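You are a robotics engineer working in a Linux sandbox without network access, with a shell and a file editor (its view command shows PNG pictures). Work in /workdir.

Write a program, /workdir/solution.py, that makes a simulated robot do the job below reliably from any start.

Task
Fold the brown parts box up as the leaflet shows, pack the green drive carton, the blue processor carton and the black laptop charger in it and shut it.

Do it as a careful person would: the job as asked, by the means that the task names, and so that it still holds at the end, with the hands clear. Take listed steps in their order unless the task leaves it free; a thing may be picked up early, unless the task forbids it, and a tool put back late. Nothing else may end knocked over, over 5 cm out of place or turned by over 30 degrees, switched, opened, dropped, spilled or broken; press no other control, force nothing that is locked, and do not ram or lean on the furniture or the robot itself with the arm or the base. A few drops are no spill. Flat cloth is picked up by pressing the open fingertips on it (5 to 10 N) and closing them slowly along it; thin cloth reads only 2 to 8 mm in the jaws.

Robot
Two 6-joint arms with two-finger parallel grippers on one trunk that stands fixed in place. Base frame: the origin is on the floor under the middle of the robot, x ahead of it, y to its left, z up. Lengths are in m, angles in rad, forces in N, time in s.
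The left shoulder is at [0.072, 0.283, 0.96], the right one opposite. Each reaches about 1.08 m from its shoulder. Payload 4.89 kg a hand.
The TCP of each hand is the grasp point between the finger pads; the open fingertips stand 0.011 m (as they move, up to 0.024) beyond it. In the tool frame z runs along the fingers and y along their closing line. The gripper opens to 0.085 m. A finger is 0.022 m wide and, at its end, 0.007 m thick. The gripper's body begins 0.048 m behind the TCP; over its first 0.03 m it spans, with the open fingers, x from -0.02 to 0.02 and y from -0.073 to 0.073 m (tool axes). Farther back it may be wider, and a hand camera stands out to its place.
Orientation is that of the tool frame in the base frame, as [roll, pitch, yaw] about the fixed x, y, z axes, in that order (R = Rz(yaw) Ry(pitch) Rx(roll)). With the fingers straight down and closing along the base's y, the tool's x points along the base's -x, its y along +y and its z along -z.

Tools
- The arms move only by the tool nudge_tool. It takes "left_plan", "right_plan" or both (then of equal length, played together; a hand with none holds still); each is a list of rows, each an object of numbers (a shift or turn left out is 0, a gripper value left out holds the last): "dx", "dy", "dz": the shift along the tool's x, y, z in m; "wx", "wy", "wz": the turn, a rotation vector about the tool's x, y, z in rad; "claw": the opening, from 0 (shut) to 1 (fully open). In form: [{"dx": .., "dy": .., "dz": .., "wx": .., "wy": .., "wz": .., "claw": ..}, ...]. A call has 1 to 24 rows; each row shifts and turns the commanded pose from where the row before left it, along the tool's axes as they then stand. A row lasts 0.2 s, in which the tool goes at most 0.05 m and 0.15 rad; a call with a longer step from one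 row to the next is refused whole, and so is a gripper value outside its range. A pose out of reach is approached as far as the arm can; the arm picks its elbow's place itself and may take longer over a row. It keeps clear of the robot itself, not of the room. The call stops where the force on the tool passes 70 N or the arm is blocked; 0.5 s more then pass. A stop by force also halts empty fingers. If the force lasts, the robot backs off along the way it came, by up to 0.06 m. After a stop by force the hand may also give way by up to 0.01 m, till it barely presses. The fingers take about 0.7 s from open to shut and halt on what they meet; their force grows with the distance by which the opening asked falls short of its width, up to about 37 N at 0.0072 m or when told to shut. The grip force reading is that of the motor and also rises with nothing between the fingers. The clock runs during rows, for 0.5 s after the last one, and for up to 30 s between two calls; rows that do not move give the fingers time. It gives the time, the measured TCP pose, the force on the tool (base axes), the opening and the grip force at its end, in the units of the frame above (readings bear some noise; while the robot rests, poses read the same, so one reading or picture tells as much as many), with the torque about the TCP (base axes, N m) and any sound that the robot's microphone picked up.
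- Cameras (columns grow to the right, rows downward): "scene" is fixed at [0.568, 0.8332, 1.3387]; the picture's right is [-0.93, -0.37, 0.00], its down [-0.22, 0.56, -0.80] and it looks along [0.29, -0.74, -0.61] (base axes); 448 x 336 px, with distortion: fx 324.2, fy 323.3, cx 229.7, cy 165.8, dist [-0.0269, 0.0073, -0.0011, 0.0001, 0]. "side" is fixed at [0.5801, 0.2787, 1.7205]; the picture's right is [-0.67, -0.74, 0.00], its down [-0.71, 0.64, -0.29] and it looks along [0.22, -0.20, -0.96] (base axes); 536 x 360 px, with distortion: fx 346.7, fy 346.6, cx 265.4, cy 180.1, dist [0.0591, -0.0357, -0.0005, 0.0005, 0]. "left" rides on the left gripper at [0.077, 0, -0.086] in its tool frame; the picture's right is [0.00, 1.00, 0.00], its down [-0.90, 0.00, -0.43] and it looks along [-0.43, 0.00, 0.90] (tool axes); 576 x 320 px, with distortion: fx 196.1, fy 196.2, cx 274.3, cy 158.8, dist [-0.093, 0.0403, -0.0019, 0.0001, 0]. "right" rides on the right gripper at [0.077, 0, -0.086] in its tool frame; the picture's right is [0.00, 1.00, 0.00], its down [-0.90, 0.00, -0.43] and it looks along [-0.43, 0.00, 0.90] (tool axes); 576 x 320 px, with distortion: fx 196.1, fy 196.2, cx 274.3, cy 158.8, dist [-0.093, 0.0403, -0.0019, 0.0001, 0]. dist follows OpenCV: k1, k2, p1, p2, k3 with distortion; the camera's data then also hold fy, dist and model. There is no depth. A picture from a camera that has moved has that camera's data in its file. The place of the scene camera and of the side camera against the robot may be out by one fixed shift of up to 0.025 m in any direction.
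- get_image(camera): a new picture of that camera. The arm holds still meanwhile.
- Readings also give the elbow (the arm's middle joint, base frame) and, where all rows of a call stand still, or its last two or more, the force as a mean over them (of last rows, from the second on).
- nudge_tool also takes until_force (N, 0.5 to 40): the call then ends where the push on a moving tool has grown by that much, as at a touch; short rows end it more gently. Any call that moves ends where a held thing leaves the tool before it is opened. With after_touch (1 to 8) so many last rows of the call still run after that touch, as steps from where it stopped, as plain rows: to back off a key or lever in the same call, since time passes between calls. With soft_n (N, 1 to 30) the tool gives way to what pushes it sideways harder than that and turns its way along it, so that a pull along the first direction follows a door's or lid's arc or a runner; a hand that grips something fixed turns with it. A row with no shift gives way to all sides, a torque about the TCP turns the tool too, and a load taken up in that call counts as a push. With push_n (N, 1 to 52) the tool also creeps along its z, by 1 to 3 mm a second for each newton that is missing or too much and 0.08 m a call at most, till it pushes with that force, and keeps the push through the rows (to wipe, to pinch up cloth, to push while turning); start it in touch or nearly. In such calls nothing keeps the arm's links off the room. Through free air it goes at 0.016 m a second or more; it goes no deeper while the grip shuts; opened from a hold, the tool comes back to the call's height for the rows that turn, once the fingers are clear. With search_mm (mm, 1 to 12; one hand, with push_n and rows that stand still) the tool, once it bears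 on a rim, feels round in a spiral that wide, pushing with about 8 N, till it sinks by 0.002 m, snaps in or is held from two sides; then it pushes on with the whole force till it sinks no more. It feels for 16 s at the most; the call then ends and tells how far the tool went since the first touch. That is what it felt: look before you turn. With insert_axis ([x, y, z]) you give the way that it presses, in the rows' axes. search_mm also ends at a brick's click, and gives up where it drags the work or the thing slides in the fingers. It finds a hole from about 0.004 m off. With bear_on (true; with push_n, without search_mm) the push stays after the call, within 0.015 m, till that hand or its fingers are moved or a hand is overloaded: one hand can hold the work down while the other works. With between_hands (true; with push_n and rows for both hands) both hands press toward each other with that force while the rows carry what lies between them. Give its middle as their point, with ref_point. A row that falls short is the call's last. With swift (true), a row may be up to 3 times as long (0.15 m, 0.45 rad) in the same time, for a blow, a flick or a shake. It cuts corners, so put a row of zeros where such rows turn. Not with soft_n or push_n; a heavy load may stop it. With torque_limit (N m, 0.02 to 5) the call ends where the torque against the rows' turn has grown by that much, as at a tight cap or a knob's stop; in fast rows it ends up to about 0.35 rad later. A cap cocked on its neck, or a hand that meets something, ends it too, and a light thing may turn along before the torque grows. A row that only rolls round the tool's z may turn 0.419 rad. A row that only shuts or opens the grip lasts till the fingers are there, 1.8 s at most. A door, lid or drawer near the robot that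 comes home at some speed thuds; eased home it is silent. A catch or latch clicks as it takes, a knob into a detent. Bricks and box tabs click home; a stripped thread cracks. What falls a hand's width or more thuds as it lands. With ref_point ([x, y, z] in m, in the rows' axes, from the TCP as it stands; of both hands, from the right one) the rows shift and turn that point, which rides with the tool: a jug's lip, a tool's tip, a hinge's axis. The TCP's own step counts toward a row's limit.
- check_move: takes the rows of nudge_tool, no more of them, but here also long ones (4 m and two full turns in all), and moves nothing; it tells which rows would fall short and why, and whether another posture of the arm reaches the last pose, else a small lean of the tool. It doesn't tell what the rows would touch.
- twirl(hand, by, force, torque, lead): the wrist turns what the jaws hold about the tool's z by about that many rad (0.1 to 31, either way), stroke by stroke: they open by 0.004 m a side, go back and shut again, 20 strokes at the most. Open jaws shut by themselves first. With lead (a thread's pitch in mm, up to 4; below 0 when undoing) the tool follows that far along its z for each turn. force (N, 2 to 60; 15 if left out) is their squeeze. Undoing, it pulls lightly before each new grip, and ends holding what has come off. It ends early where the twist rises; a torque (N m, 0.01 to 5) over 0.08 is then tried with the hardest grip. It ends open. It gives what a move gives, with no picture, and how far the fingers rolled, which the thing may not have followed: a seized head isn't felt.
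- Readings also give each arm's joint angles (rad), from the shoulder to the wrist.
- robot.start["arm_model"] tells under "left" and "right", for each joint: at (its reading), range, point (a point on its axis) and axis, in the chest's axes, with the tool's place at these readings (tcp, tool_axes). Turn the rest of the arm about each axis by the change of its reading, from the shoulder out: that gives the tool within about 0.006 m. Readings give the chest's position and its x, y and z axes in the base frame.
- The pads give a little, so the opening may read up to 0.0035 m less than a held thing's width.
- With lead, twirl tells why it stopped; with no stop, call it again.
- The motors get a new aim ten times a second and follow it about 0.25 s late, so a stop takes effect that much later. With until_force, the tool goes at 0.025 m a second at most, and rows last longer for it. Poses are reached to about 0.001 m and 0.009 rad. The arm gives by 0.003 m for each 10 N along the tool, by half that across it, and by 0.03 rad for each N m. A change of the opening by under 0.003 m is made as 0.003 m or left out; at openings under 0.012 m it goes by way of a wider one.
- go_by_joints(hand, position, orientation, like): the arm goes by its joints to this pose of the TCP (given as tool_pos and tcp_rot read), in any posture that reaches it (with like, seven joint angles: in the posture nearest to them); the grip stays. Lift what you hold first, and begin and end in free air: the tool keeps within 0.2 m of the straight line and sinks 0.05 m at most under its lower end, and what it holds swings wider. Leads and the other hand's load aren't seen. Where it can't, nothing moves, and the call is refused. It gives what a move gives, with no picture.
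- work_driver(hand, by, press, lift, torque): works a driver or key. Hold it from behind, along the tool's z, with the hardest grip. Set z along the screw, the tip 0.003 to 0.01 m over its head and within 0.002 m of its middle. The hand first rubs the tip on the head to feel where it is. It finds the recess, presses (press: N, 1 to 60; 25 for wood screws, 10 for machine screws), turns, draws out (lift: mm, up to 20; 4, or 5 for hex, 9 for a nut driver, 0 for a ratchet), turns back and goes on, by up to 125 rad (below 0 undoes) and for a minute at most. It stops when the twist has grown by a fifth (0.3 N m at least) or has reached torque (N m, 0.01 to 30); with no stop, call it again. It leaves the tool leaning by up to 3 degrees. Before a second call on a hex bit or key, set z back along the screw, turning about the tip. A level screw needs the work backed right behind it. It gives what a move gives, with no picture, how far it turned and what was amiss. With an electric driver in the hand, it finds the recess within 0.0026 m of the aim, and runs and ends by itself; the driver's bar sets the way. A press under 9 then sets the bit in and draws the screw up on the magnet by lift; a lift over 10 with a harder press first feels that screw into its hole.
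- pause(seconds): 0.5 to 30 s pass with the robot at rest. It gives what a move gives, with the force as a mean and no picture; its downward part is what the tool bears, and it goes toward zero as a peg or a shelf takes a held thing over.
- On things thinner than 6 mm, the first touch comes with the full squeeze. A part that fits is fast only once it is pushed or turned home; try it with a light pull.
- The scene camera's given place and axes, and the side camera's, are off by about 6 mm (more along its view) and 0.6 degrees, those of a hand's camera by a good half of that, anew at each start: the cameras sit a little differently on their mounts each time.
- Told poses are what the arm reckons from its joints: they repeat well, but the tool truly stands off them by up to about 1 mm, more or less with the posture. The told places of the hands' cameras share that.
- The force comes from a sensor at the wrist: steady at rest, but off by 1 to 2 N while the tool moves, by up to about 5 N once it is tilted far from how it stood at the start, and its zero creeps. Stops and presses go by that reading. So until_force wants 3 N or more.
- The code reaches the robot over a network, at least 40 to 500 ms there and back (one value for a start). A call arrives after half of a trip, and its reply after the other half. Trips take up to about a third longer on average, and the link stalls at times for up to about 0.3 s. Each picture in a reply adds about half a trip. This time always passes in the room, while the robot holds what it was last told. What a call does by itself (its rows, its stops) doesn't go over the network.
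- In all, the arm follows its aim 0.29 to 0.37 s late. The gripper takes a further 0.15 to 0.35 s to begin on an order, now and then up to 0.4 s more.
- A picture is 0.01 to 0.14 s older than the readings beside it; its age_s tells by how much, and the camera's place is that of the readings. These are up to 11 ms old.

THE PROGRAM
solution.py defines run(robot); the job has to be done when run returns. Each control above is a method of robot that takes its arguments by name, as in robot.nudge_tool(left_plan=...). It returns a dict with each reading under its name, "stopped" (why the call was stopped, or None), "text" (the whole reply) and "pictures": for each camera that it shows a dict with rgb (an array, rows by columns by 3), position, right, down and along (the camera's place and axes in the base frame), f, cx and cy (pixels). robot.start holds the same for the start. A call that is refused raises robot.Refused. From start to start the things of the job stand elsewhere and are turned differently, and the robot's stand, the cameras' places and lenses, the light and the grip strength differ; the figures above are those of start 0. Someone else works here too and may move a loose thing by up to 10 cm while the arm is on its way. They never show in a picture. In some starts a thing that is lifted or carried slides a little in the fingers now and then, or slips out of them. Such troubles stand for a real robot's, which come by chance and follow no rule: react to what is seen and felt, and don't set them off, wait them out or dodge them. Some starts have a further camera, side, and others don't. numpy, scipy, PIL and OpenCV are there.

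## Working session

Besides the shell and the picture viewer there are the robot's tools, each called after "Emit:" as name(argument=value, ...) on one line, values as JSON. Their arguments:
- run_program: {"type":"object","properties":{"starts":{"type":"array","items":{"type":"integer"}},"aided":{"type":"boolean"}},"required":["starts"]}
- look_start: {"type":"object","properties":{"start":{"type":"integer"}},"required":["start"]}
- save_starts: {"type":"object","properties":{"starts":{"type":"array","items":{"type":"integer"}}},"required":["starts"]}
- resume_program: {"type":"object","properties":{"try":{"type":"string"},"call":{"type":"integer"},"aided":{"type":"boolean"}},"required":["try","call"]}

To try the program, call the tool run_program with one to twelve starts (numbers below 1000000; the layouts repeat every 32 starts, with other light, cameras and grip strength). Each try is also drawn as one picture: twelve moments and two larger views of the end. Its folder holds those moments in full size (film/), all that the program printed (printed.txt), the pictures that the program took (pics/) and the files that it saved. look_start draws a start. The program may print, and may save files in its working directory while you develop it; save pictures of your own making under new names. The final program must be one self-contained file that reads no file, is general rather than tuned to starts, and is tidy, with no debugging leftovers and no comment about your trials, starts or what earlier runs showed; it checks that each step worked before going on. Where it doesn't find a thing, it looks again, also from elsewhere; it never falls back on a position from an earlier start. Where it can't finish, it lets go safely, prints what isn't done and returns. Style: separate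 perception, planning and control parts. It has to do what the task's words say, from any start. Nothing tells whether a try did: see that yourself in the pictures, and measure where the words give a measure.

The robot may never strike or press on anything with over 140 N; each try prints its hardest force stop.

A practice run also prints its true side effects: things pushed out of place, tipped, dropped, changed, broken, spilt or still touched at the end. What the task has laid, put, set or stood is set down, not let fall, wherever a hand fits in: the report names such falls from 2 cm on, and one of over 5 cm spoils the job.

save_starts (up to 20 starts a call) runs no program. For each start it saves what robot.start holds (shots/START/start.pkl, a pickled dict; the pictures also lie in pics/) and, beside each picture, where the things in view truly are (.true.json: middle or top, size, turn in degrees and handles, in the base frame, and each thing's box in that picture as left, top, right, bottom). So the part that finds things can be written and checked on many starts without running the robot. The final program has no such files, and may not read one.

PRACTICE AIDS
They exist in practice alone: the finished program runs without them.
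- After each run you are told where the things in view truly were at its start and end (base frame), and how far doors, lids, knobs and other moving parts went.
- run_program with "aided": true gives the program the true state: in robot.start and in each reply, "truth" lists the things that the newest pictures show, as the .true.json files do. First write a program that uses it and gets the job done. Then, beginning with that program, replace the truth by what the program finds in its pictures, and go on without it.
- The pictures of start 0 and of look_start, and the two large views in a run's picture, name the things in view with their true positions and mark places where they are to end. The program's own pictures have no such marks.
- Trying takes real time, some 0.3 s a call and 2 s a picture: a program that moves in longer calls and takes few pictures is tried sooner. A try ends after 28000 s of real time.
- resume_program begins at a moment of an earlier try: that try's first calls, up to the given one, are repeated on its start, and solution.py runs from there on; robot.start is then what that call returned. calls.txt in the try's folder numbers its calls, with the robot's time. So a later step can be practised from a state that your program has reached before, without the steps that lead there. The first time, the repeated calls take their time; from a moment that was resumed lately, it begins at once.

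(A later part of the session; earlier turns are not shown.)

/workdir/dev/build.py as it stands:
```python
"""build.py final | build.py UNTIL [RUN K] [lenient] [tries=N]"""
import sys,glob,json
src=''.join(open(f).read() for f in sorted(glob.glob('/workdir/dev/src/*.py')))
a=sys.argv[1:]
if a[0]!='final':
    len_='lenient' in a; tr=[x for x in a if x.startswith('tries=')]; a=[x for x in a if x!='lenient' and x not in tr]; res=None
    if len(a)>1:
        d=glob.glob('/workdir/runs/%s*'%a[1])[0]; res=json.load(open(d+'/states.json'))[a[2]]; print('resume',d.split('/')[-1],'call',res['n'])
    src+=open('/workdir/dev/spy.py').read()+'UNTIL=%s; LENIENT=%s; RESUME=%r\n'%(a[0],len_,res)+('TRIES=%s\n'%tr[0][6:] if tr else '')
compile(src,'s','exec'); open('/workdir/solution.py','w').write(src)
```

View /workdir/tmp/a.png

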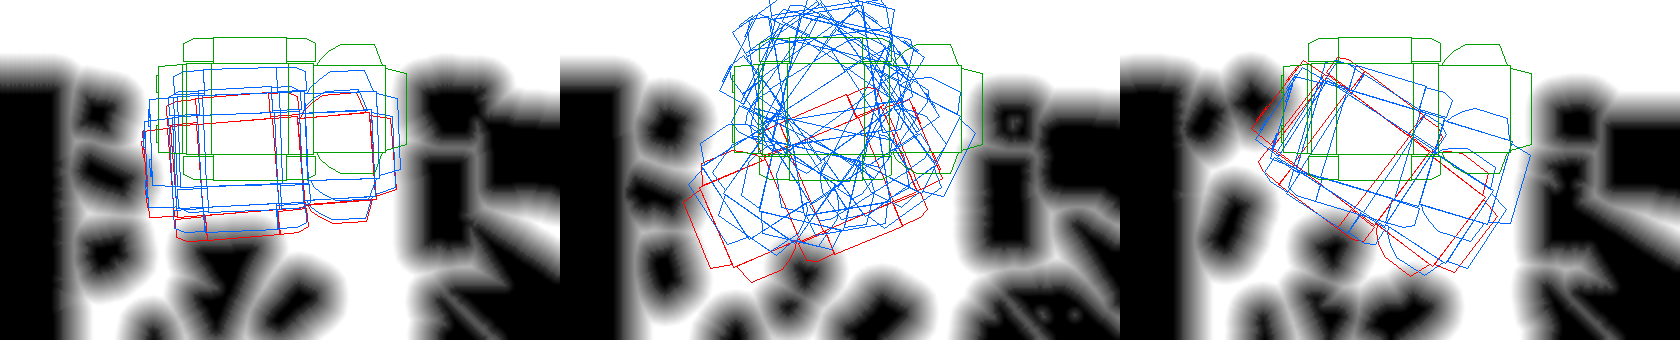

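```bash
cd /workdir && python3 dev/build.py 13 lenient tries=1
```

```text
(no output)
```

Emit:
run_program(starts=[9,13], aided=true)

```text
start 9: the program ran to its end; ended at 398 s after 162 calls; force stops 0; side effects: none; picture: runs/028_start9/film.png
truly, at the start (base frame, m): brown parts box middle [0.754, 0.135, 0.741], turned 5.0 degrees; green drive carton middle [0.766, -0.129, 0.749], turned -117.0 degrees; brown parts box inside top [0.754, 0.137, 0.743], turned 5.0 degrees; blue processor carton middle [0.646, -0.146, 0.75], turned -104.0 degrees; black laptop charger middle [0.919, -0.127, 0.753], turned 103.0 degrees; brown parts box lid middle [0.739, 0.334, 0.741], turned to 0.0 degrees (shut 90.0, open 0.0); brown parts box lid flap middle [0.731, 0.426, 0.741], turned to 0.0 degrees (shut 90.0, open 0.0); brown parts box left lid wing middle [0.632, 0.329, 0.741], turned to 0.0 degrees (shut 90.0, open 0.0); large fan rotor middle [0.91, -0.38, 0.961], turned to 0.0 degrees (shut 0.0, open 360.0); large case fan middle [0.91, -0.38, 0.96], turned -90.0 degrees; brown parts box back wall middle [0.746, 0.237, 0.741], turned to -0.0 degrees (shut 90.0, open 0.0); brown parts box right lid wing middle [0.844, 0.346, 0.741], turned to 0.0 degrees (shut 90.0, open 0.0); brown parts box left back ear middle [0.63, 0.228, 0.741], turned to 0.0 degrees (shut 90.0, open 0.0); dirty fan middle [0.66, 0.56, 0.752], turned -90.0 degrees; brown parts box right back ear middle [0.863, 0.246, 0.741], turned to 0.0 degrees (shut 90.0, open 0.0); small fan rotor middle [0.91, -0.52, 0.961], turned to 0.0 degrees (shut 0.0, open 360.0)
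truly, at the end (base frame, m): brown parts box middle [0.638, 0.11, 0.742], turned -1.0 degrees; green drive carton middle [0.766, -0.129, 0.749], turned -117.0 degrees; brown parts box inside top [0.638, 0.112, 0.743], turned -1.0 degrees; blue processor carton middle [0.646, -0.146, 0.75], turned -104.0 degrees; black laptop charger middle [0.919, -0.127, 0.753], turned 103.0 degrees; brown parts box wall top middle [0.637, 0.037, 0.793], turned to 81.2 degrees (shut 90.0, open 0.0); brown parts box inner wall middle [0.637, 0.041, 0.768], turned to 97.8 degrees (shut 90.0, open 0.0); brown parts box front wall middle [0.637, 0.033, 0.767], turned to 89.5 degrees (shut 90.0, open 0.0); brown parts box right front ear middle [0.699, 0.036, 0.767], turned to 89.6 degrees (shut 90.0, open 0.0); brown parts box left front ear middle [0.575, 0.037, 0.767], turned to 89.6 degrees (shut 90.0, open 0.0); brown parts box right side middle [0.729, 0.109, 0.767], turned to 90.1 degrees (shut 90.0, open 0.0); brown parts box left side middle [0.546, 0.111, 0.767], turned to 89.9 degrees (shut 90.0, open 0.0); brown parts box left back ear middle [0.575, 0.181, 0.767], turned to 96.9 degrees (shut 90.0, open 0.0); brown parts box right back ear middle [0.701, 0.182, 0.767], turned to 91.4 degrees (shut 90.0, open 0.0); brown parts box back wall middle [0.639, 0.212, 0.742], turned to -0.1 degrees (shut 90.0, open 0.0); brown parts box lid middle [0.639, 0.309, 0.741], turned to 0.0 degrees (shut 90.0, open 0.0)
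truly, parts that move: brown parts box lid turns from 90 (shut) to 0 (open) degrees: 0 at the start, -0.7 to 0.1 on the way, 0 at the end; brown parts box lid flap turns from 90 (shut) to 0 (open) degrees: 0 at the start, 0 to 0 on the way, 0 at the end; brown parts box left lid wing turns from 90 (shut) to 0 (open) degrees: 0 at the start, 0 to 0.1 on the way, 0.1 at the end; large fan rotor turns from 0 (shut) to 360 (open) degrees: 0 at the start, 0 to 0 on the way, 0 at the end; brown parts box back wall turns from 90 (shut) to 0 (open) degrees: -0 at the start, -0.1 to 11.8 on the way, -0.1 at the end; brown parts box right lid wing turns from 90 (shut) to 0 (open) degrees: 0 at the start, 0 to 0.1 on the way, 0.1 at the end; brown parts box left back ear turns from 90 (shut) to 0 (open) degrees: 0 at the start, -34.2 to 165.7 on the way, 96.9 at the end; brown parts box right back ear turns from 90 (shut) to 0 (open) degrees: 0 at the start, -39.6 to 167.7 on the way, 91.4 at the end

start 13: the program ran to its end; ended at 134 s after 67 calls; force stops 0; side effects: none; picture: runs/028_start13/film.png
truly, at the start (base frame, m): brown parts box middle [0.77, 0.171, 0.741], turned -38.0 degrees; green drive carton middle [0.912, -0.074, 0.749], turned -28.0 degrees; brown parts box inside top [0.771, 0.173, 0.743], turned -38.0 degrees; blue processor carton middle [0.672, -0.025, 0.75], turned -38.0 degrees; black laptop charger middle [0.706, -0.123, 0.753], turned 149.0 degrees; brown parts box left back ear middle [0.739, 0.323, 0.741], turned to 0.0 degrees (shut 90.0, open 0.0); brown parts box left lid wing middle [0.809, 0.397, 0.741], turned to 0.0 degrees (shut 90.0, open 0.0); large fan rotor middle [0.96, -0.33, 0.961], turned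 to 0.0 degrees (shut 0.0, open 360.0); large case fan middle [0.96, -0.33, 0.96], turned -90.0 degrees; brown parts box left side middle [0.677, 0.243, 0.741], turned to 0.0 degrees (shut 90.0, open 0.0); brown parts box inner wall middle [0.673, 0.045, 0.741], turned to -0.0 degrees (shut 90.0, open 0.0); brown parts box wall top middle [0.69, 0.067, 0.741], turned to -0.0 degrees (shut 90.0, open 0.0); brown parts box right front ear middle [0.801, 0.019, 0.741], turned to -0.0 degrees (shut 90.0, open 0.0); brown parts box back wall middle [0.832, 0.253, 0.741], turned to -0.0 degrees (shut 90.0, open 0.0); dirty fan middle [0.71, 0.61, 0.752], turned -90.0 degrees; brown parts box lid middle [0.892, 0.33, 0.741], turned to 0.0 degrees (shut 90.0, open 0.0)
truly, at the end (base frame, m): brown parts box middle [0.685, 0.22, 0.742], turned 0.0 degrees; green drive carton middle [0.912, -0.074, 0.749], turned -28.0 degrees; brown parts box inside top [0.685, 0.222, 0.743], turned 0.0 degrees; blue processor carton middle [0.672, -0.025, 0.75], turned -38.0 degrees; black laptop charger middle [0.706, -0.123, 0.753], turned 149.0 degrees; brown parts box front wall middle [0.685, 0.118, 0.742], turned to 0.0 degrees (shut 90.0, open 0.0); brown parts box right side middle [0.803, 0.219, 0.743], turned to 2.5 degrees (shut 90.0, open 0.0); brown parts box left front ear middle [0.584, 0.12, 0.767], turned to -17.4 degrees (shut 90.0, open 0.0); brown parts box wall top middle [0.685, 0.089, 0.742], turned to -0.0 degrees (shut 90.0, open 0.0); brown parts box left side middle [0.593, 0.221, 0.767], turned to 88.5 degrees (shut 90.0, open 0.0); brown parts box right back ear middle [0.803, 0.321, 0.743], turned to 0.0 degrees (shut 90.0, open 0.0); brown parts box inner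 wall middle [0.685, 0.061, 0.742], turned to -0.0 degrees (shut 90.0, open 0.0); brown parts box right front ear middle [0.802, 0.117, 0.743], turned to 0.0 degrees (shut 90.0, open 0.0); brown parts box back wall middle [0.686, 0.322, 0.742], turned to -0.0 degrees (shut 90.0, open 0.0); brown parts box left back ear middle [0.585, 0.321, 0.767], turned to -17.4 degrees (shut 90.0, open 0.0); brown parts box right lid wing middle [0.793, 0.422, 0.742], turned to 0.1 degrees (shut 90.0, open 0.0)
truly, parts that move: brown parts box left back ear turns from 90 (shut) to 0 (open) degrees: 0 at the start, -35.6 to 0 on the way, -17.4 at the end; brown parts box left lid wing turns from 90 (shut) to 0 (open) degrees: 0 at the start, 0 to 0.1 on the way, 0.1 at the end; large fan rotor turns from 0 (shut) to 360 (open) degrees: 0 at the start, 0 to 0 on the way, 0 at the end; brown parts box left side turns from 90 (shut) to 0 (open) degrees: 0 at the start, -1.9 to 148.5 on the way, 88.5 at the end; brown parts box inner wall turns from 90 (shut) to 0 (open) degrees: -0 at the start, -0 to -0 on the way, -0 at the end; brown parts box wall top turns from 90 (shut) to 0 (open) degrees: -0 at the start, -0 to -0 on the way, -0 at the end; brown parts box right front ear turns from 90 (shut) to 0 (open) degrees: -0 at the start, -0 to -0 on the way, 0 at the end; brown parts box back wall turns from 90 (shut) to 0 (open) degrees: -0 at the start, -0 to -0 on the way, -0 at the end
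STOPPED at 3 fold up the far side wall : the far side slipped off the fingertip
```

```bash
cd /workdir && cut -c1-175 runs/028_start9/log.txt
```

```text
== 0 find the flat box (t=0) bench [] box []
#1 look_from:51 L[639.9 330.2 289.6]g85.2 R[640.1 -149.9 289.7]g85.2 Ls=0 Lfe=-0 Lbe=0 wt=-0 iw=-0 bw=-0 lid=0 flap=0 Lw=0 Rw=0 box[754 135 1 5 0] green[766 -129 9 -117 0] blu
#2 look_from:52  left pic
#3 look_from:52  right pic
   fit moved [0.0 2.7 -1.3] true [-0.4 0.3 0.3] sup 0.78/744  0.1s
#4 look_from:51 L[750.5 338.9 240.7]g85.2 R[710.0 -121.3 240.6]g85.2 Rbe=0 fw=-0 
#5 look_from:52  left pic
#6 look_from:52  right pic
   fit moved [-2.7 0.0 -1.1] true [-2.1 -0.6 0.2] sup 0.75/484  0.1s
   calib [0.71 -4.30 0.78 -0.54 -0.05 0.08] [2.57 1.75 -6.78 -0.20 0.01 -0.24] true [-0.9 -0.9 0.5] 0.4s
== 1 slide it to the bench's edge (t=6) bench [580.2 -219.4 740.0 -0.1] box [754.8 136.0 740.0 4.5]
#7 look_from:51 L[5.0 178.0 110.0]g85.2 R[-4.5 -51.7 110.2]g85.2 Rfe=-0 box[-1 -1 1 1 0] 
#8 look_from:52  left pic
#9 look_from:52  right pic
   fit moved [-0.6 0.6 0.2] true [-0.3 -1.5 0.4] sup 0.91/395  0.1s
#10 drag:127 L[5.9 176.9 59.6] R[-3.9 -52.5 59.6] 
#11 drag:128 L[6.1 177.1 40.3] R[-4.1 -52.6 40.4] 
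#12 drag:129 L[5.7 177.7 4.8] R[-3.5 -52.5 4.1][0.6 0.3 1.1] stopped in row 10 (right hand): touch ies on the row's line, as far along as 
#13 drag:131 L[5.8 177.4 3.0][-2.6 0.0 9.1] R[-3.7 -52.4 3.4][0.6 -1.8 9.5] 
#14 drag:135 L[-86.9 209.1 3.2][2.9 -0.3 10.1] R[-115.8 -20.7 3.6][3.3 -3.1 7.5] box[-91 28 1 -2 0] 
#15 drag:135 L[-97.9 213.2 3.0][4.0 -2.1 10.7] R[-127.1 -16.8 3.5][3.8 -2.8 8.7] box[-101 32 1 -2 0] 
#16 drag:136 L[-100.0 213.3 29.5] R[-129.5 -15.9 30.3] box[-103 32 2 -2 0] 
#17 look_from:51 L[-3.0 181.1 150.5]g85.2 R[-12.3 -51.0 151.0]g85.2 box[10 -0 2 3 0] 
#18 look_from:52  left pic
#19 look_from:52  right pic
   fit moved [10.0 0.9 3.0] true [-0.2 -1.3 0.2] sup 0.95/624  0.1s
#20 look_from:51 L[3.9 177.6 109.8][-0.2 -0.3 1.2]g85.2 R[-3.3 -52.4 109.4]g85.2 box[-0 -1 2 0 0] 
#21 look_from:52  left pic
#22 look_from:52  right pic
   fit moved [-0.4 -0.2 -0.0] true [0.2 -1.0 0.2] sup 0.87/410  0.1s
#23 drag:127 L[2.9 178.6 59.7] R[-2.2 -51.3 60.0] 
#24 drag:128 L[3.4 178.5 39.9] R[-2.5 -51.8 40.0] 
#25 drag:129 L[3.4 178.2 3.8][-0.4 0.4 1.2] R[-2.6 -51.8 3.9][0.4 0.5 1.4] stopped in row 10 (right hand): touch ies on the row's line, as far along as 
#26 drag:131 L[3.5 178.3 3.1][-2.4 -0.6 11.6] R[-2.5 -51.7 3.4][-1.7 -1.1 10.9] 
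#27 drag:135 L[2.4 177.5 3.0][0.9 3.3 9.2] R[-19.4 -52.7 3.4][4.8 -2.1 8.9] box[-4 -2 1 -1 0] 
#28 drag:136 L[1.0 175.6 30.1] R[-23.1 -52.0 29.0] 
#29 look_from:51 L[2.0 176.4 150.9]g85.2 R[-11.1 -51.8 150.2]g85.2 box[5 -1 2 2 0] 
#30 look_from:52  left pic
#31 look_from:52  right pic
   fit moved [4.9 -0.4 1.9] true [-0.1 -1.1 0.2] sup 0.94/624  0.1s
#32 look_from:51 L[-0.4 199.2 219.6]g85.2 R[1.2 -110.1 199.8]g85.2 Rs=0 box[-0 -1 2 0 0] 
#33 look_from:52  left pic
#34 look_from:52  right pic
   fit moved [0.3 -0.4 -0.2] true [-0.4 -0.7 0.5] sup 0.94/524  0.1s
   calib [0.84 -4.46 0.86 -0.58 -0.06 0.11] [2.74 1.79 -6.79 -0.19 0.00 -0.22] true [-0.3 -0.6 0.5] 0.6s
== 2 fold up the near side wall (t=51) bench [580.2 -219.4 740.1 -0.1] box [644.3 159.6 740.1 1.5]
#35 hold_floor:185 R[-0.8 -49.8 21.7][0.4 0.7 0.9] 
#36 hold_floor:185 R[-0.3 -50.2 7.0] 
#37 hold_floor:185 R[-0.0 -50.1 3.5][-0.3 -1.1 34.8] 
#38 bend:153 L[-159.5 34.9 -10.2] 
#39 bend:156 L[-153.3 35.9 -11.9][-10.6 1.3 0.6] Ls=-2 
#40 bend:168 L[-125.4 35.1 31.1][-5.5 0.6 2.1] Ls=63 box[2 -1 1 -0 0] 
#41 bend:171 L[-71.1 35.4 26.1][-7.2 1.0 9.9] Ls=142 Lfe=-13 Lbe=-13 
#42 bend:177 L[-69.4 35.4 23.8][-8.2 0.6 12.7] Ls=146 Lfe=-24 Lbe=-24 
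#43 bend:178 Ls=148 Lfe=-34 Lbe=-34 
#44 bend:180 L[-129.9 36.2 85.3] Ls=88 Lfe=-17 Lbe=-17 
#45 inspect:87 L[-129.5 35.8 125.1] 
#46 look_from:51 L[0.2 199.9 219.2]g85.2 
#47 look_from:52  left pic
   fit moved [2.2 0.2 -0.7] true [-0.5 -0.8 0.2] sup 0.86/346 ns=90 0.1s
   looks near side 90 OK [-85 -152 -163 -137 -60 24 -4 -509 -530 -533 -533 -540 -548]
== 3 fold up the far side wall (t=98) bench [580.2 -219.4 740.1 -0.1] box [646.5 159.8 740.1 0.8]
#48 bend:153 L[159.5 35.3 5.3] box[-0 -1 1 0 0] 
#49 bend:156 L[152.8 34.4 -0.3][7.9 -1.2 3.0] 
#50 bend:157 L[151.7 35.3 -0.0][11.0 0.7 2.1] 
#51 bend:162 L[141.9 35.9 29.7][9.8 1.8 0.5] Rs=35 box[-2 -1 1 1 0] 
#52 bend:166 L[159.5 34.7 1.8] Rs=12 
#53 bend:167 L[149.6 34.9 0.3][5.5 -0.2 -0.2] 
#54 bend:168 L[124.1 34.8 34.0][5.3 -1.3 2.1] Rs=63 
#55 bend:171 L[70.7 34.5 27.7][5.7 -1.1 8.5] Rs=140 Rfe=-8 Rbe=-8 
#56 bend:177 L[67.8 34.3 24.4][3.6 -0.1 14.6] Rs=145 Rfe=-22 Rbe=-22 
#57 bend:178 Rs=150 Rfe=-40 Rbe=-40 
#58 bend:180 L[128.9 34.4 85.8] Rs=89 Rfe=-19 Rbe=-19 
#59 inspect:87 L[128.8 34.6 125.4] 
#60 look_from:51 L[0.6 201.0 218.9]g85.2 
#61 look_from:52  left pic
   fit moved [-1.8 0.1 0.8] true [-0.7 -0.9 0.4] sup 0.75/365 ns=89 fs=89 0.1s
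   looks far side 89 OK [-829 -917 -933 -852 -642 -284 -6 -420 -404 -404 -411 -418 -420]
== 4 fold in the far back ear (t=142) bench [580.2 -219.4 740.1 -0.1] box [644.7 159.9 740.1 1.6]
#62 fold_ear:205 L[152.8 120.2 79.7]g42.4 box[-1 -1 1 0 0] 
#63 fold_ear:206 L[88.5 50.9 18.5]g42.4 Rs=86 Rbe=146 
#64 fold_ear:207 L[89.1 50.2 17.0]g12.0 Rbe=168 
#65 fold_ear:208 L[83.5 103.1 80.6]g42.0 Rbe=92 
#66 inspect:87 L[83.4 102.8 124.9]g42.0 
#67 look_from:51 L[-0.0 199.5 220.5]g84.8 
#68 look_from:52  left pic
   fit moved [-0.1 -0.1 -0.0] true [-0.6 -0.8 0.4] sup 0.81/376 ns=89 fs=86 fbe=73 0.1s
   looks far back ear 73 OK [-280 -59 -1 0 0 0 0 0 0 0 0 0 -1]
== 5 fold in the near back ear (t=159) bench [580.2 -219.4 740.1 -0.1] box [644.6 159.8 740.1 1.6]
#69 fold_ear:205 L[-154.4 121.0 80.4]g42.0 
#70 fold_ear:206 L[-88.8 51.2 17.4]g42.0 Lbe=144 
#71 fold_ear:207 L[-89.2 51.5 16.0]g12.4 Lbe=166 
#72 fold_ear:208 L[-83.6 102.8 79.3]g42.4 Ls=86 Lbe=97 
#73 inspect:87 L[-83.4 102.8 126.4]g42.4 
#74 look_from:51 L[0.6 199.7 219.4]g85.2 
#75 look_from:52  left pic
   fit moved [-0.1 0.1 -0.0] true [-0.5 -0.9 0.5] sup 0.87/393 ns=87 fs=86 fbe=71 nbe=87 0.1s
   looks near back ear 87 OK [1 0 0 0 0 0 0 0 0 0 0 0 0]
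== 6 fold in the far front ear (t=181) bench [580.2 -219.4 740.1 -0.1] box [644.5 159.9 740.1 1.5]
#76 inspect:87 R[-2.6 -48.2 123.2] 
#77 look_from:51 R[0.6 -110.2 200.3]g85.2 
#78 look_from:52  right pic
   fit moved [-1.0 -0.3 0.1] true [0.4 -0.7 0.3] sup 0.79/191 ns=86 fs=85 fbe=99 nbe=103 0.1s
#79 hold_floor:187 L[-10.6 35.6 21.6] 
#80 hold_floor:187 L[-10.8 34.8 6.9] 
#81 hold_floor:187 L[-11.1 34.9 3.4][0.8 -1.0 35.9] 
#82 fold_ear:205 R[152.7 -121.2 79.5][-0.2 0.0 1.2]g42.4 
#83 fold_ear:206 R[89.3 -51.0 17.4]g42.4 Rfe=146 
#84 fold_ear:207 R[89.0 -50.6 15.3]g13.2 Rs=90 Rfe=167 
#85 fold_ear:208 R[83.7 -102.8 79.2]g42.0 Rs=86 Rfe=91 
#86 inspect:87 R[83.9 -102.7 125.1]g42.0 
#87 look_from:51 R[0.3 -109.9 200.2]g84.8 
#88 look_from:52  right pic
   fit moved [1.5 -0.3 -0.3] true [-1.1 -0.3 0.6] sup 0.83/203 ns=85 fs=87 fbe=98 nbe=108 ffe=83 0.1s
   looks far front ear 83 OK [-488 -179 -32 0 0 0 0 0 0 0 0 0 0]
== 7 fold in the near front ear (t=215) bench [580.2 -219.4 740.1 -0.1] box [645.1 159.4 740.1 1.4]
#89 fold_ear:205 R[-153.7 -120.8 79.8][-0.8 0.9 0.0]g42.0 
#90 fold_ear:206 R[-88.2 -51.8 17.8][1.2 -1.4 0.2]g42.4 Lfe=143 
#91 fold_ear:207 R[-88.2 -50.7 16.3]g15.6 Lfe=160 
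#92 fold_ear:208 R[-82.9 -103.9 80.4]g42.4 Lfe=87 
#93 inspect:87 R[-83.0 -103.7 125.0]g42.4 
#94 look_from:51 R[-0.5 -110.4 200.0]g85.2 
#95 look_from:52  right pic
   fit moved [-0.7 0.1 0.1] true [-0.4 -0.5 0.5] sup 0.93/218 ns=84 fs=87 fbe=101 nbe=105 ffe=70 nfe=65 0.2s
   looks near front ear 65 OK [35 25 8 0 0 0 0 0 0 0 0 0 0]
== 8 raise the front wall (t=232) bench [580.2 -219.4 740.1 -0.1] box [644.4 159.5 740.1 1.5]
#96 raise_front:217 R[-105.1 -164.0 98.5][0.4 3.0 1.6]g24.8 
#97 raise_front:217 R[-119.2 -165.7 0.7][1.0 3.0 1.8]g24.8 
#98 raise_front:218 R[-73.5 -167.0 1.7]g24.8 
#99 raise_front:219 R[-73.7 -166.6 1.5]g5.3 
#100 raise_front:220 R[-73.1 -51.4 82.0][0.6 -3.8 1.6]g6.0 Ls=84 Lfe=93 Rfe=95 fw=91 wt=27 iw=13 
#101 raise_front:222  
#102 raise_front:223 R[-73.7 -123.0 77.8]g5.3 Lfe=87 Rfe=91 fw=52 wt=13 iw=2 
#103 raise_front:224 R[-134.7 -122.6 77.8]g24.4 fw=51 
#104 raise_front:225 R[-0.3 -176.1 149.9][-1.1 -2.9 -1.6] 
#105 look_from:51 R[0.5 -110.6 200.4]g85.2 
#106 look_from:52  right pic
   fit moved [-0.5 -0.0 0.1] true [0.1 -0.5 0.4] sup 0.98/172 ns=84 fs=86 fbe=100 nbe=102 ffe=81 nfe=65 front=52 top=12 0.2s
   looks front 52 OK [-1488 -1366 -843 -291 -1591 -2219 -2202 -2165 -2148 -2135 -2135 -2136 -2136]
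   looks top 12 OK [-244 -168 -1011 -1114 -1080 -1021 -991 -984 -983 -981 -981 -981 -984]
== 9 roll the front wall over the ears (t=269) bench [580.2 -219.4 740.1 -0.1] box [643.9 159.5 740.1 1.6]
#107 roll_front:232 R[0.4 -172.5 110.0] 
#108 roll_front:233 R[-0.3 -55.2 77.0][0.2 -2.0 4.5] Lfe=93 Rfe=94 fw=91 wt=38 iw=12 
#109 roll_front:233 R[-0.2 -46.5 41.2][-0.6 -0.2 9.2] Ls=91 Rs=91 wt=99 iw=22 
#110 roll_front:236 Lfe=91 Rfe=92 iw=24 
#111 roll_front:237 R[-0.3 -97.7 120.1] Ls=89 Lfe=87 fw=52 wt=57 iw=11 
#112 look_from:51 R[-0.1 -109.9 200.2]g84.8 
#113 look_from:52  right pic
   fit moved [-0.4 0.2 -0.1] true [0.4 -0.6 0.5] sup 0.96/149 ns=91 fs=89 fbe=105 nbe=109 ffe=81 nfe=66 front=52 top=44 inner=25 0.3s
   looks front 52 OK [-1870 -702 -524 -132 -509 -1369 -1443 -1474 -1475 -1474 -1475 -1477 -1477]
   looks top 44 OK [-416 -274 -123 -2 -101 -169 -211 -241 -271 -304 -343 -353 -353]
   looks inner 25 OK [-179 -61 -21 -103 -161 -192 -222 -257 -289 -342 -351 -352 -373]
== 10 lock the front wall's tabs (t=294) bench [580.2 -219.4 740.1 -0.1] box [643.5 159.6 740.1 1.5]
#114 lock_front:245 R[-0.6 -128.6 106.4]g48.8 
#115 lock_front:246 R[0.7 -94.2 55.2][0.2 -1.2 0.2]g48.8 fw=69 wt=60 
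#116 lock_front:247 R[0.8 -59.5 52.2][-0.8 -2.8 1.9]g49.2 Lfe=90 fw=88 wt=63 
#117 lock_front:249 R[0.8 -57.5 43.2][-0.8 -0.2 1.3]g46.4 fw=90 wt=78 iw=13 
#118 lock_front:249 R[0.7 -58.7 34.6][0.2 -1.1 2.8]g41.5 wt=94 iw=17 
#119 lock_front:249 R[0.6 -62.7 29.4][-0.7 -3.6 7.7]g31.6 wt=98 iw=33 
#120 lock_front:249 R[0.8 -67.0 22.4][1.0 -0.8 1.6]g22.8/4N Rfe=90 iw=57 stopped in row 5 (right hand): the held thing left the tool; the commanded pose is now the measured on
#121 lock_front:249  
#122 lock_front:250 R[-0.1 -70.2 20.7][-0.4 -4.3 1.4]g29.3/4N iw=60 
#123 lock_front:251 R[-0.2 -72.6 21.8][-1.8 -5.4 4.2]g21.6/20N Lfe=92 Rfe=92 wt=75 iw=93 
#124 lock_front:253 R[0.1 -74.6 22.3][-3.6 -10.8 7.1]g11.5/22N Lfe=90 Rfe=90 wt=70 iw=110 
#125 lock_front:253 R[0.3 -73.6 22.0][-0.6 -5.9 6.0]g9.2/18N 
#126 lock_front:253 R[0.2 -72.7 21.7][-1.0 -0.3 5.3]g11.2/22N iw=108 
#127 lock_front:253 R[0.1 -73.4 21.1][-0.6 -5.4 5.1]g9.6/18N wt=76 iw=104 
#128 lock_front:253 R[0.3 -74.2 21.1][-4.1 -10.0 4.9]g11.2/22N wt=80 iw=101 heard: click, click
#129 lock_front:256 R[0.2 -73.4 20.7][-0.6 -5.0 2.3]g9.6/24N 
#130 lock_front:257 R[0.1 -72.0 21.0][-0.2 -1.4 -0.5]g30.4 
#131 lock_front:258 R[0.0 -71.9 120.7][-0.3 -1.0 -1.1]g30.4 
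#132 look_from:51 R[0.2 -109.4 200.5]g85.2 
#133 look_from:52  right pic
   fit moved [0.8 0.7 0.3] true [-0.4 -0.3 0.3] sup 0.88/136 ns=91 fs=90 fbe=99 nbe=106 ffe=86 nfe=85 front=87 top=72 inner=99 0.2s
   looks front 87 OK [-2393 -2067 -1555 -790 -114 -30 -7 -37 -39 -40 -40 -41 -41]
== 11 draw the tray toward the things (t=334) bench [580.2 -219.4 740.1 -0.1] box [644.4 160.4 740.1 1.7]
#134 inspect:87 L[-14.1 32.1 126.2] 
#135 look_from:51 L[0.3 199.9 220.1][-0.6 -0.7 1.5]g85.2 
#136 look_from:52  left pic
   fit moved [-0.1 -0.1 -0.2] true [-0.3 -0.3 0.4] sup 0.99/360 ns=91 fs=91 fbe=99 nbe=106 ffe=86 nfe=85 front=89 top=104 inner=99 0.2s
#137 pinch_front:266 R[1.0 -73.2 111.4]g35.2 
#138 pinch_front:267 R[0.1 -73.5 23.4]g35.2 
#139 pinch_front:268 R[-0.0 -73.4 22.1]g9.6/24N 
#140 shift_tray:282 R[-9.3 -123.0 22.0]g9.6/25N box[-8 -49 2 -2 0] 
#141 unpinch_front:274 L[-1.2 249.8 220.1]g85.2 R[-0.5 -73.4 22.8]g30.4 iw=99 box[-1 -0 2 0 0] 
#142 unpinch_front:275 R[-1.0 -73.1 111.0]g30.4 
#143 inspect:87 R[-0.9 -73.2 125.1]g30.4 
#144 look_from:51 L[-0.9 200.3 220.4]g85.2 R[-0.3 -109.9 200.3]g85.2 
#145 look_from:52  left pic
#146 look_from:52  right pic
   fit moved [0.1 0.4 0.1] true [-1.1 -0.9 0.0] sup 0.96/496 ns=91 fs=91 fbe=100 nbe=105 ffe=86 nfe=85 front=89 top=126 inner=60 0.5s
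== 12 raise the back wall (t=360) bench [580.2 -219.4 740.1 -0.1] box [639.1 110.9 740.1 -0.0]
#147 pinch_front:266 R[-0.1 -72.5 110.9]g35.2 
#148 pinch_front:267 R[-0.1 -73.3 24.1]g35.2 
#149 pinch_front:268 R[-0.0 -73.3 22.3]g9.6/25N 
#150 raise_back:293 L[-113.8 110.3 -23.8][4.5 1.7 0.3] 
#151 raise_back:294 L[-79.9 110.2 -23.7][-2.5 0.1 -0.5] box[1 0 2 -1 0] 
#152 raise_back:295 L[-80.1 110.4 -4.3][-2.6 2.6 -6.3] wt=81 bw=9 box[1 1 9 -1 4] 
#153 raise_back:296 L[-80.5 102.4 15.4][-4.6 6.9 -6.2] bw=12 box[1 2 17 -1 9] 
#154 raise_back:297 L[-81.4 88.5 33.5][-5.4 7.1 -6.3] R[2.3 -74.8 25.6][5.1 -7.2 6.8]g16.8/24N bw=1 box[2 4 27 -1 16] 
#155 raise_back:298  
#156 raise_back:299 L[-80.3 111.2 -7.9][-1.7 -0.9 -1.2] R[1.1 -73.1 24.6][1.6 1.1 4.1]g10.0/25N box[1 1 8 -2 3] 
#157 raise_back:300 L[-149.1 110.6 -7.2] box[-1 0 6 -1 2] 
#158 unpinch_front:274 R[-0.4 -73.4 23.7]g30.4 box[-1 -1 2 -1 0] 
#159 unpinch_front:275 R[-0.2 -73.5 110.9]g30.4 
#160 inspect:87 L[-149.4 110.4 124.7] 
#161 look_from:51 L[0.5 198.9 220.1][-4.0 -1.8 0.4]g85.2 
#162 look_from:52  left pic
   fit moved [-0.8 -0.4 -0.5] true [-0.2 -0.5 -0.4] sup 0.60/296 ns=92 fs=90 fbe=100 nbe=105 ffe=86 nfe=85 front=90 top=109 inner=60 back=36 0.2s
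   looks back 36 NO [6028 4974 1880 -5689 -12708 -14664 -14561 -14503 -14460 -14421 -14243 -13796 -12563]
== end t=398 Ls=90 Rs=90 Lfe=90 Rfe=90 Lbe=97 Rbe=91 fw=90 wt=81 iw=98 bw=-0 lid=0 flap=0 Lw=0 Rw=0
```

```bash
cd /workdir && cut -c1-165 runs/028_start13/log.txt | grep -v ' pic$' | tail -62
```

```text
   fit moved [4.0 2.3 -0.0] true [-0.1 -0.0 -1.8] sup 0.47/437  0.1s
   calib [2.38 1.47 -1.88 -0.42 0.12 -0.29] [-0.60 3.42 -5.19 -0.64 -0.08 0.13] true [0.2 -0.6 -0.6] 0.4s
== 1 slide it to the bench's edge (t=6) bench [629.7 -170.5 740.0 -0.1] box [770.2 171.6 740.0 322.6]
#7 look_from:51 L[-12.3 180.0 110.6]g85.3 R[36.8 -46.0 110.3]g85.3 Rw=0 box[0 -1 1 -1 0] 
   fit moved [-0.3 0.9 0.1] true [0.5 -1.5 -0.7] sup 0.84/398  0.1s
#10 drag:127 L[-13.1 179.2 60.4] R[37.1 -46.6 59.9] 
#11 drag:128 L[-11.8 178.8 39.5] R[37.0 -47.1 39.7] 
#12 drag:129 L[-12.3 179.4 3.4][0.1 0.2 1.8] R[37.0 -46.9 3.7][0.1 0.3 1.4] stopped in row 10 (right hand): touch ies on the row's line, as far along as 
#13 drag:131 L[-12.3 179.3 2.7][-1.3 -1.4 8.6] R[37.1 -47.0 3.4][-0.9 -1.0 8.8] 
#14 drag:135 L[-119.6 181.3 2.9][3.4 3.2 10.7] R[13.4 -9.1 3.0][3.0 -0.5 9.7] box[-37 19 1 15 0] 
#15 drag:135 L[-217.1 121.1 2.8][0.9 4.3 9.4] R[-41.0 -28.7 3.1][5.9 0.5 9.8] box[-94 -9 1 26 0] 
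#16 drag:136 L[-217.7 119.4 30.0] R[-43.8 -29.5 30.1] 
#17 look_from:51 L[-19.8 180.6 151.2]g85.3 R[29.8 -43.4 150.2]g85.3 box[2 3 2 -11 0] 
   fit moved [2.0 2.8 -11.0] true [-0.2 -0.2 0.1] sup 0.88/564  0.1s
#20 look_from:51 L[-10.7 177.2 109.5]g85.3 R[11.1 -50.8 110.2]g85.3 box[-0 -0 2 0 0] 
   fit moved [-0.0 1.3 0.0] true [-0.2 -1.5 0.1] sup 0.78/408  0.1s
#23 drag:127 L[-11.0 176.3 60.4] R[11.1 -53.0 60.3] 
#24 drag:128 L[-11.1 176.4 40.0] R[11.0 -53.0 39.4] 
#25 drag:129 L[-11.4 176.3 4.5] R[11.2 -53.0 4.0] stopped in row 9 (right hand): touch ies on the row's line, as far along as t
#26 drag:131 L[-11.2 176.4 3.0][-1.9 -1.1 10.3] R[11.3 -53.0 3.2][-0.1 -3.1 10.1] 
#27 drag:135 L[-49.9 167.4 3.2][4.7 0.8 9.2] R[24.4 -50.7 3.2][-5.6 -2.0 11.0] box[0 -2 1 8 0] 
#28 drag:136 L[-52.8 165.2 30.0] R[26.0 -51.1 29.8] 
#29 look_from:51 L[-18.4 176.5 150.4]g85.3 R[19.1 -50.5 149.6]g85.3 box[2 2 2 -3 0] 
   fit moved [2.4 1.6 -2.9] true [-0.6 0.0 -0.0] sup 0.84/583  0.2s
#32 look_from:51 L[-2.3 177.5 109.4]g85.3 R[2.7 -51.8 110.7]g85.3 box[-1 0 2 -0 0] 
   fit moved [-0.4 1.4 -0.1] true [-0.3 -1.4 0.1] sup 0.75/386  0.1s
#35 drag:127 L[-3.5 177.2 60.8] R[3.5 -53.6 59.5] box[-0 -1 2 0 0] 
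#36 drag:128 L[-3.0 176.8 39.7] R[3.4 -53.4 40.1] 
#37 drag:129 L[-2.8 176.6 3.7][0.1 -0.3 1.8] R[3.6 -53.5 4.2][0.4 0.0 1.4] stopped in row 10 (right hand): touch ies on the row's line, as far along as 
#38 drag:131 L[-2.5 176.7 3.2][-1.6 -0.4 10.6] R[3.8 -53.3 3.4][-0.4 -2.8 11.1] 
#39 drag:135 L[-17.5 174.6 3.2][5.4 2.1 9.2] R[3.1 -54.6 3.4][-2.2 1.7 11.0] box[-3 -3 1 2 0] 
#40 drag:136 L[-20.6 173.5 30.5] R[3.7 -56.1 29.4][0.8 0.2 -1.0] 
#41 look_from:51 L[-9.1 177.1 150.9]g85.3 R[2.7 -52.5 150.0]g85.3 box[-1 -0 2 0 0] 
   fit moved [-1.3 0.1 -0.3] true [0.1 -0.5 0.4] sup 0.85/575  0.1s
#44 look_from:51 L[0.6 199.6 219.2]g85.3 R[-0.2 -109.8 199.6]g85.3 
   fit moved [-0.9 -0.2 -0.1] true [1.0 -0.2 0.5] sup 0.97/416  0.1s
   calib [3.78 1.24 -0.65 -0.60 0.00 -0.06] [0.79 2.23 -5.06 -0.65 -0.16 0.42] true [1.5 0.9 0.9] 0.6s
== 2 fold up the near side wall (t=71) bench [629.7 -170.5 739.9 -0.1] box [685.4 218.1 739.9 -0.9]
#47 hold_floor:185 R[0.7 -50.3 22.2] Rbe=0 box[2 1 2 1 0] 
#48 hold_floor:185 R[-0.1 -50.3 7.2][1.0 -0.3 0.6] 
#49 hold_floor:185 R[-0.2 -50.3 3.2][2.6 -4.7 35.5] 
#50 bend:153 L[-158.9 35.1 -9.3] 
#51 bend:156 L[-152.7 35.2 -11.4][-7.8 -0.3 0.6] 
#52 bend:157 L[-152.0 35.4 -12.3][-12.0 2.0 0.4] Ls=-2 
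#53 bend:168 L[-123.5 35.4 30.9][-5.8 1.0 2.5] Ls=64 
#54 bend:171 L[-69.7 35.5 25.8][-9.0 1.3 11.0] Ls=143 Lfe=-15 Lbe=-15 
#55 bend:177 L[-67.9 35.6 23.9][-8.2 -0.6 11.6] Ls=146 Lfe=-27 Lbe=-27 
#56 bend:178 Ls=148 Lfe=-36 Lbe=-36 
#57 bend:180 L[-129.3 35.5 85.7] Ls=88 Lfe=-17 Lbe=-17 
#58 inspect:87 L[-129.2 35.2 125.0] 
#59 look_from:51 L[0.3 200.0 220.3]g85.3 
   fit moved [1.8 0.9 -0.8] true [0.7 1.1 0.6] sup 0.90/250 ns=90 0.1s
   looks near side 90 OK [-139 -166 -176 -155 -103 -38 0 -140 -144 -143 -143 -144 -144]
== 3 fold up the far side wall (t=120) bench [629.7 -170.5 739.9 -0.1] box [687.3 218.9 739.9 -1.6]
#61 bend:153 L[159.8 36.1 3.7] 
#62 bend:156 L[153.2 35.6 -0.4][9.4 1.7 1.9] 
#63 bend:157 box[-0 1 1 1 0] 
#64 bend:157  
#65 bend:162 L[137.8 35.0 27.9] Rs=2 box[-2 1 1 2 0] 
!! STOPPED at 3 fold up the far side wall : the far side slipped off the fingertip
#66 let_go:46 L[137.5 35.8 124.8] 
#67 let_go:46 R[-4.2 -48.0 121.0] 
```

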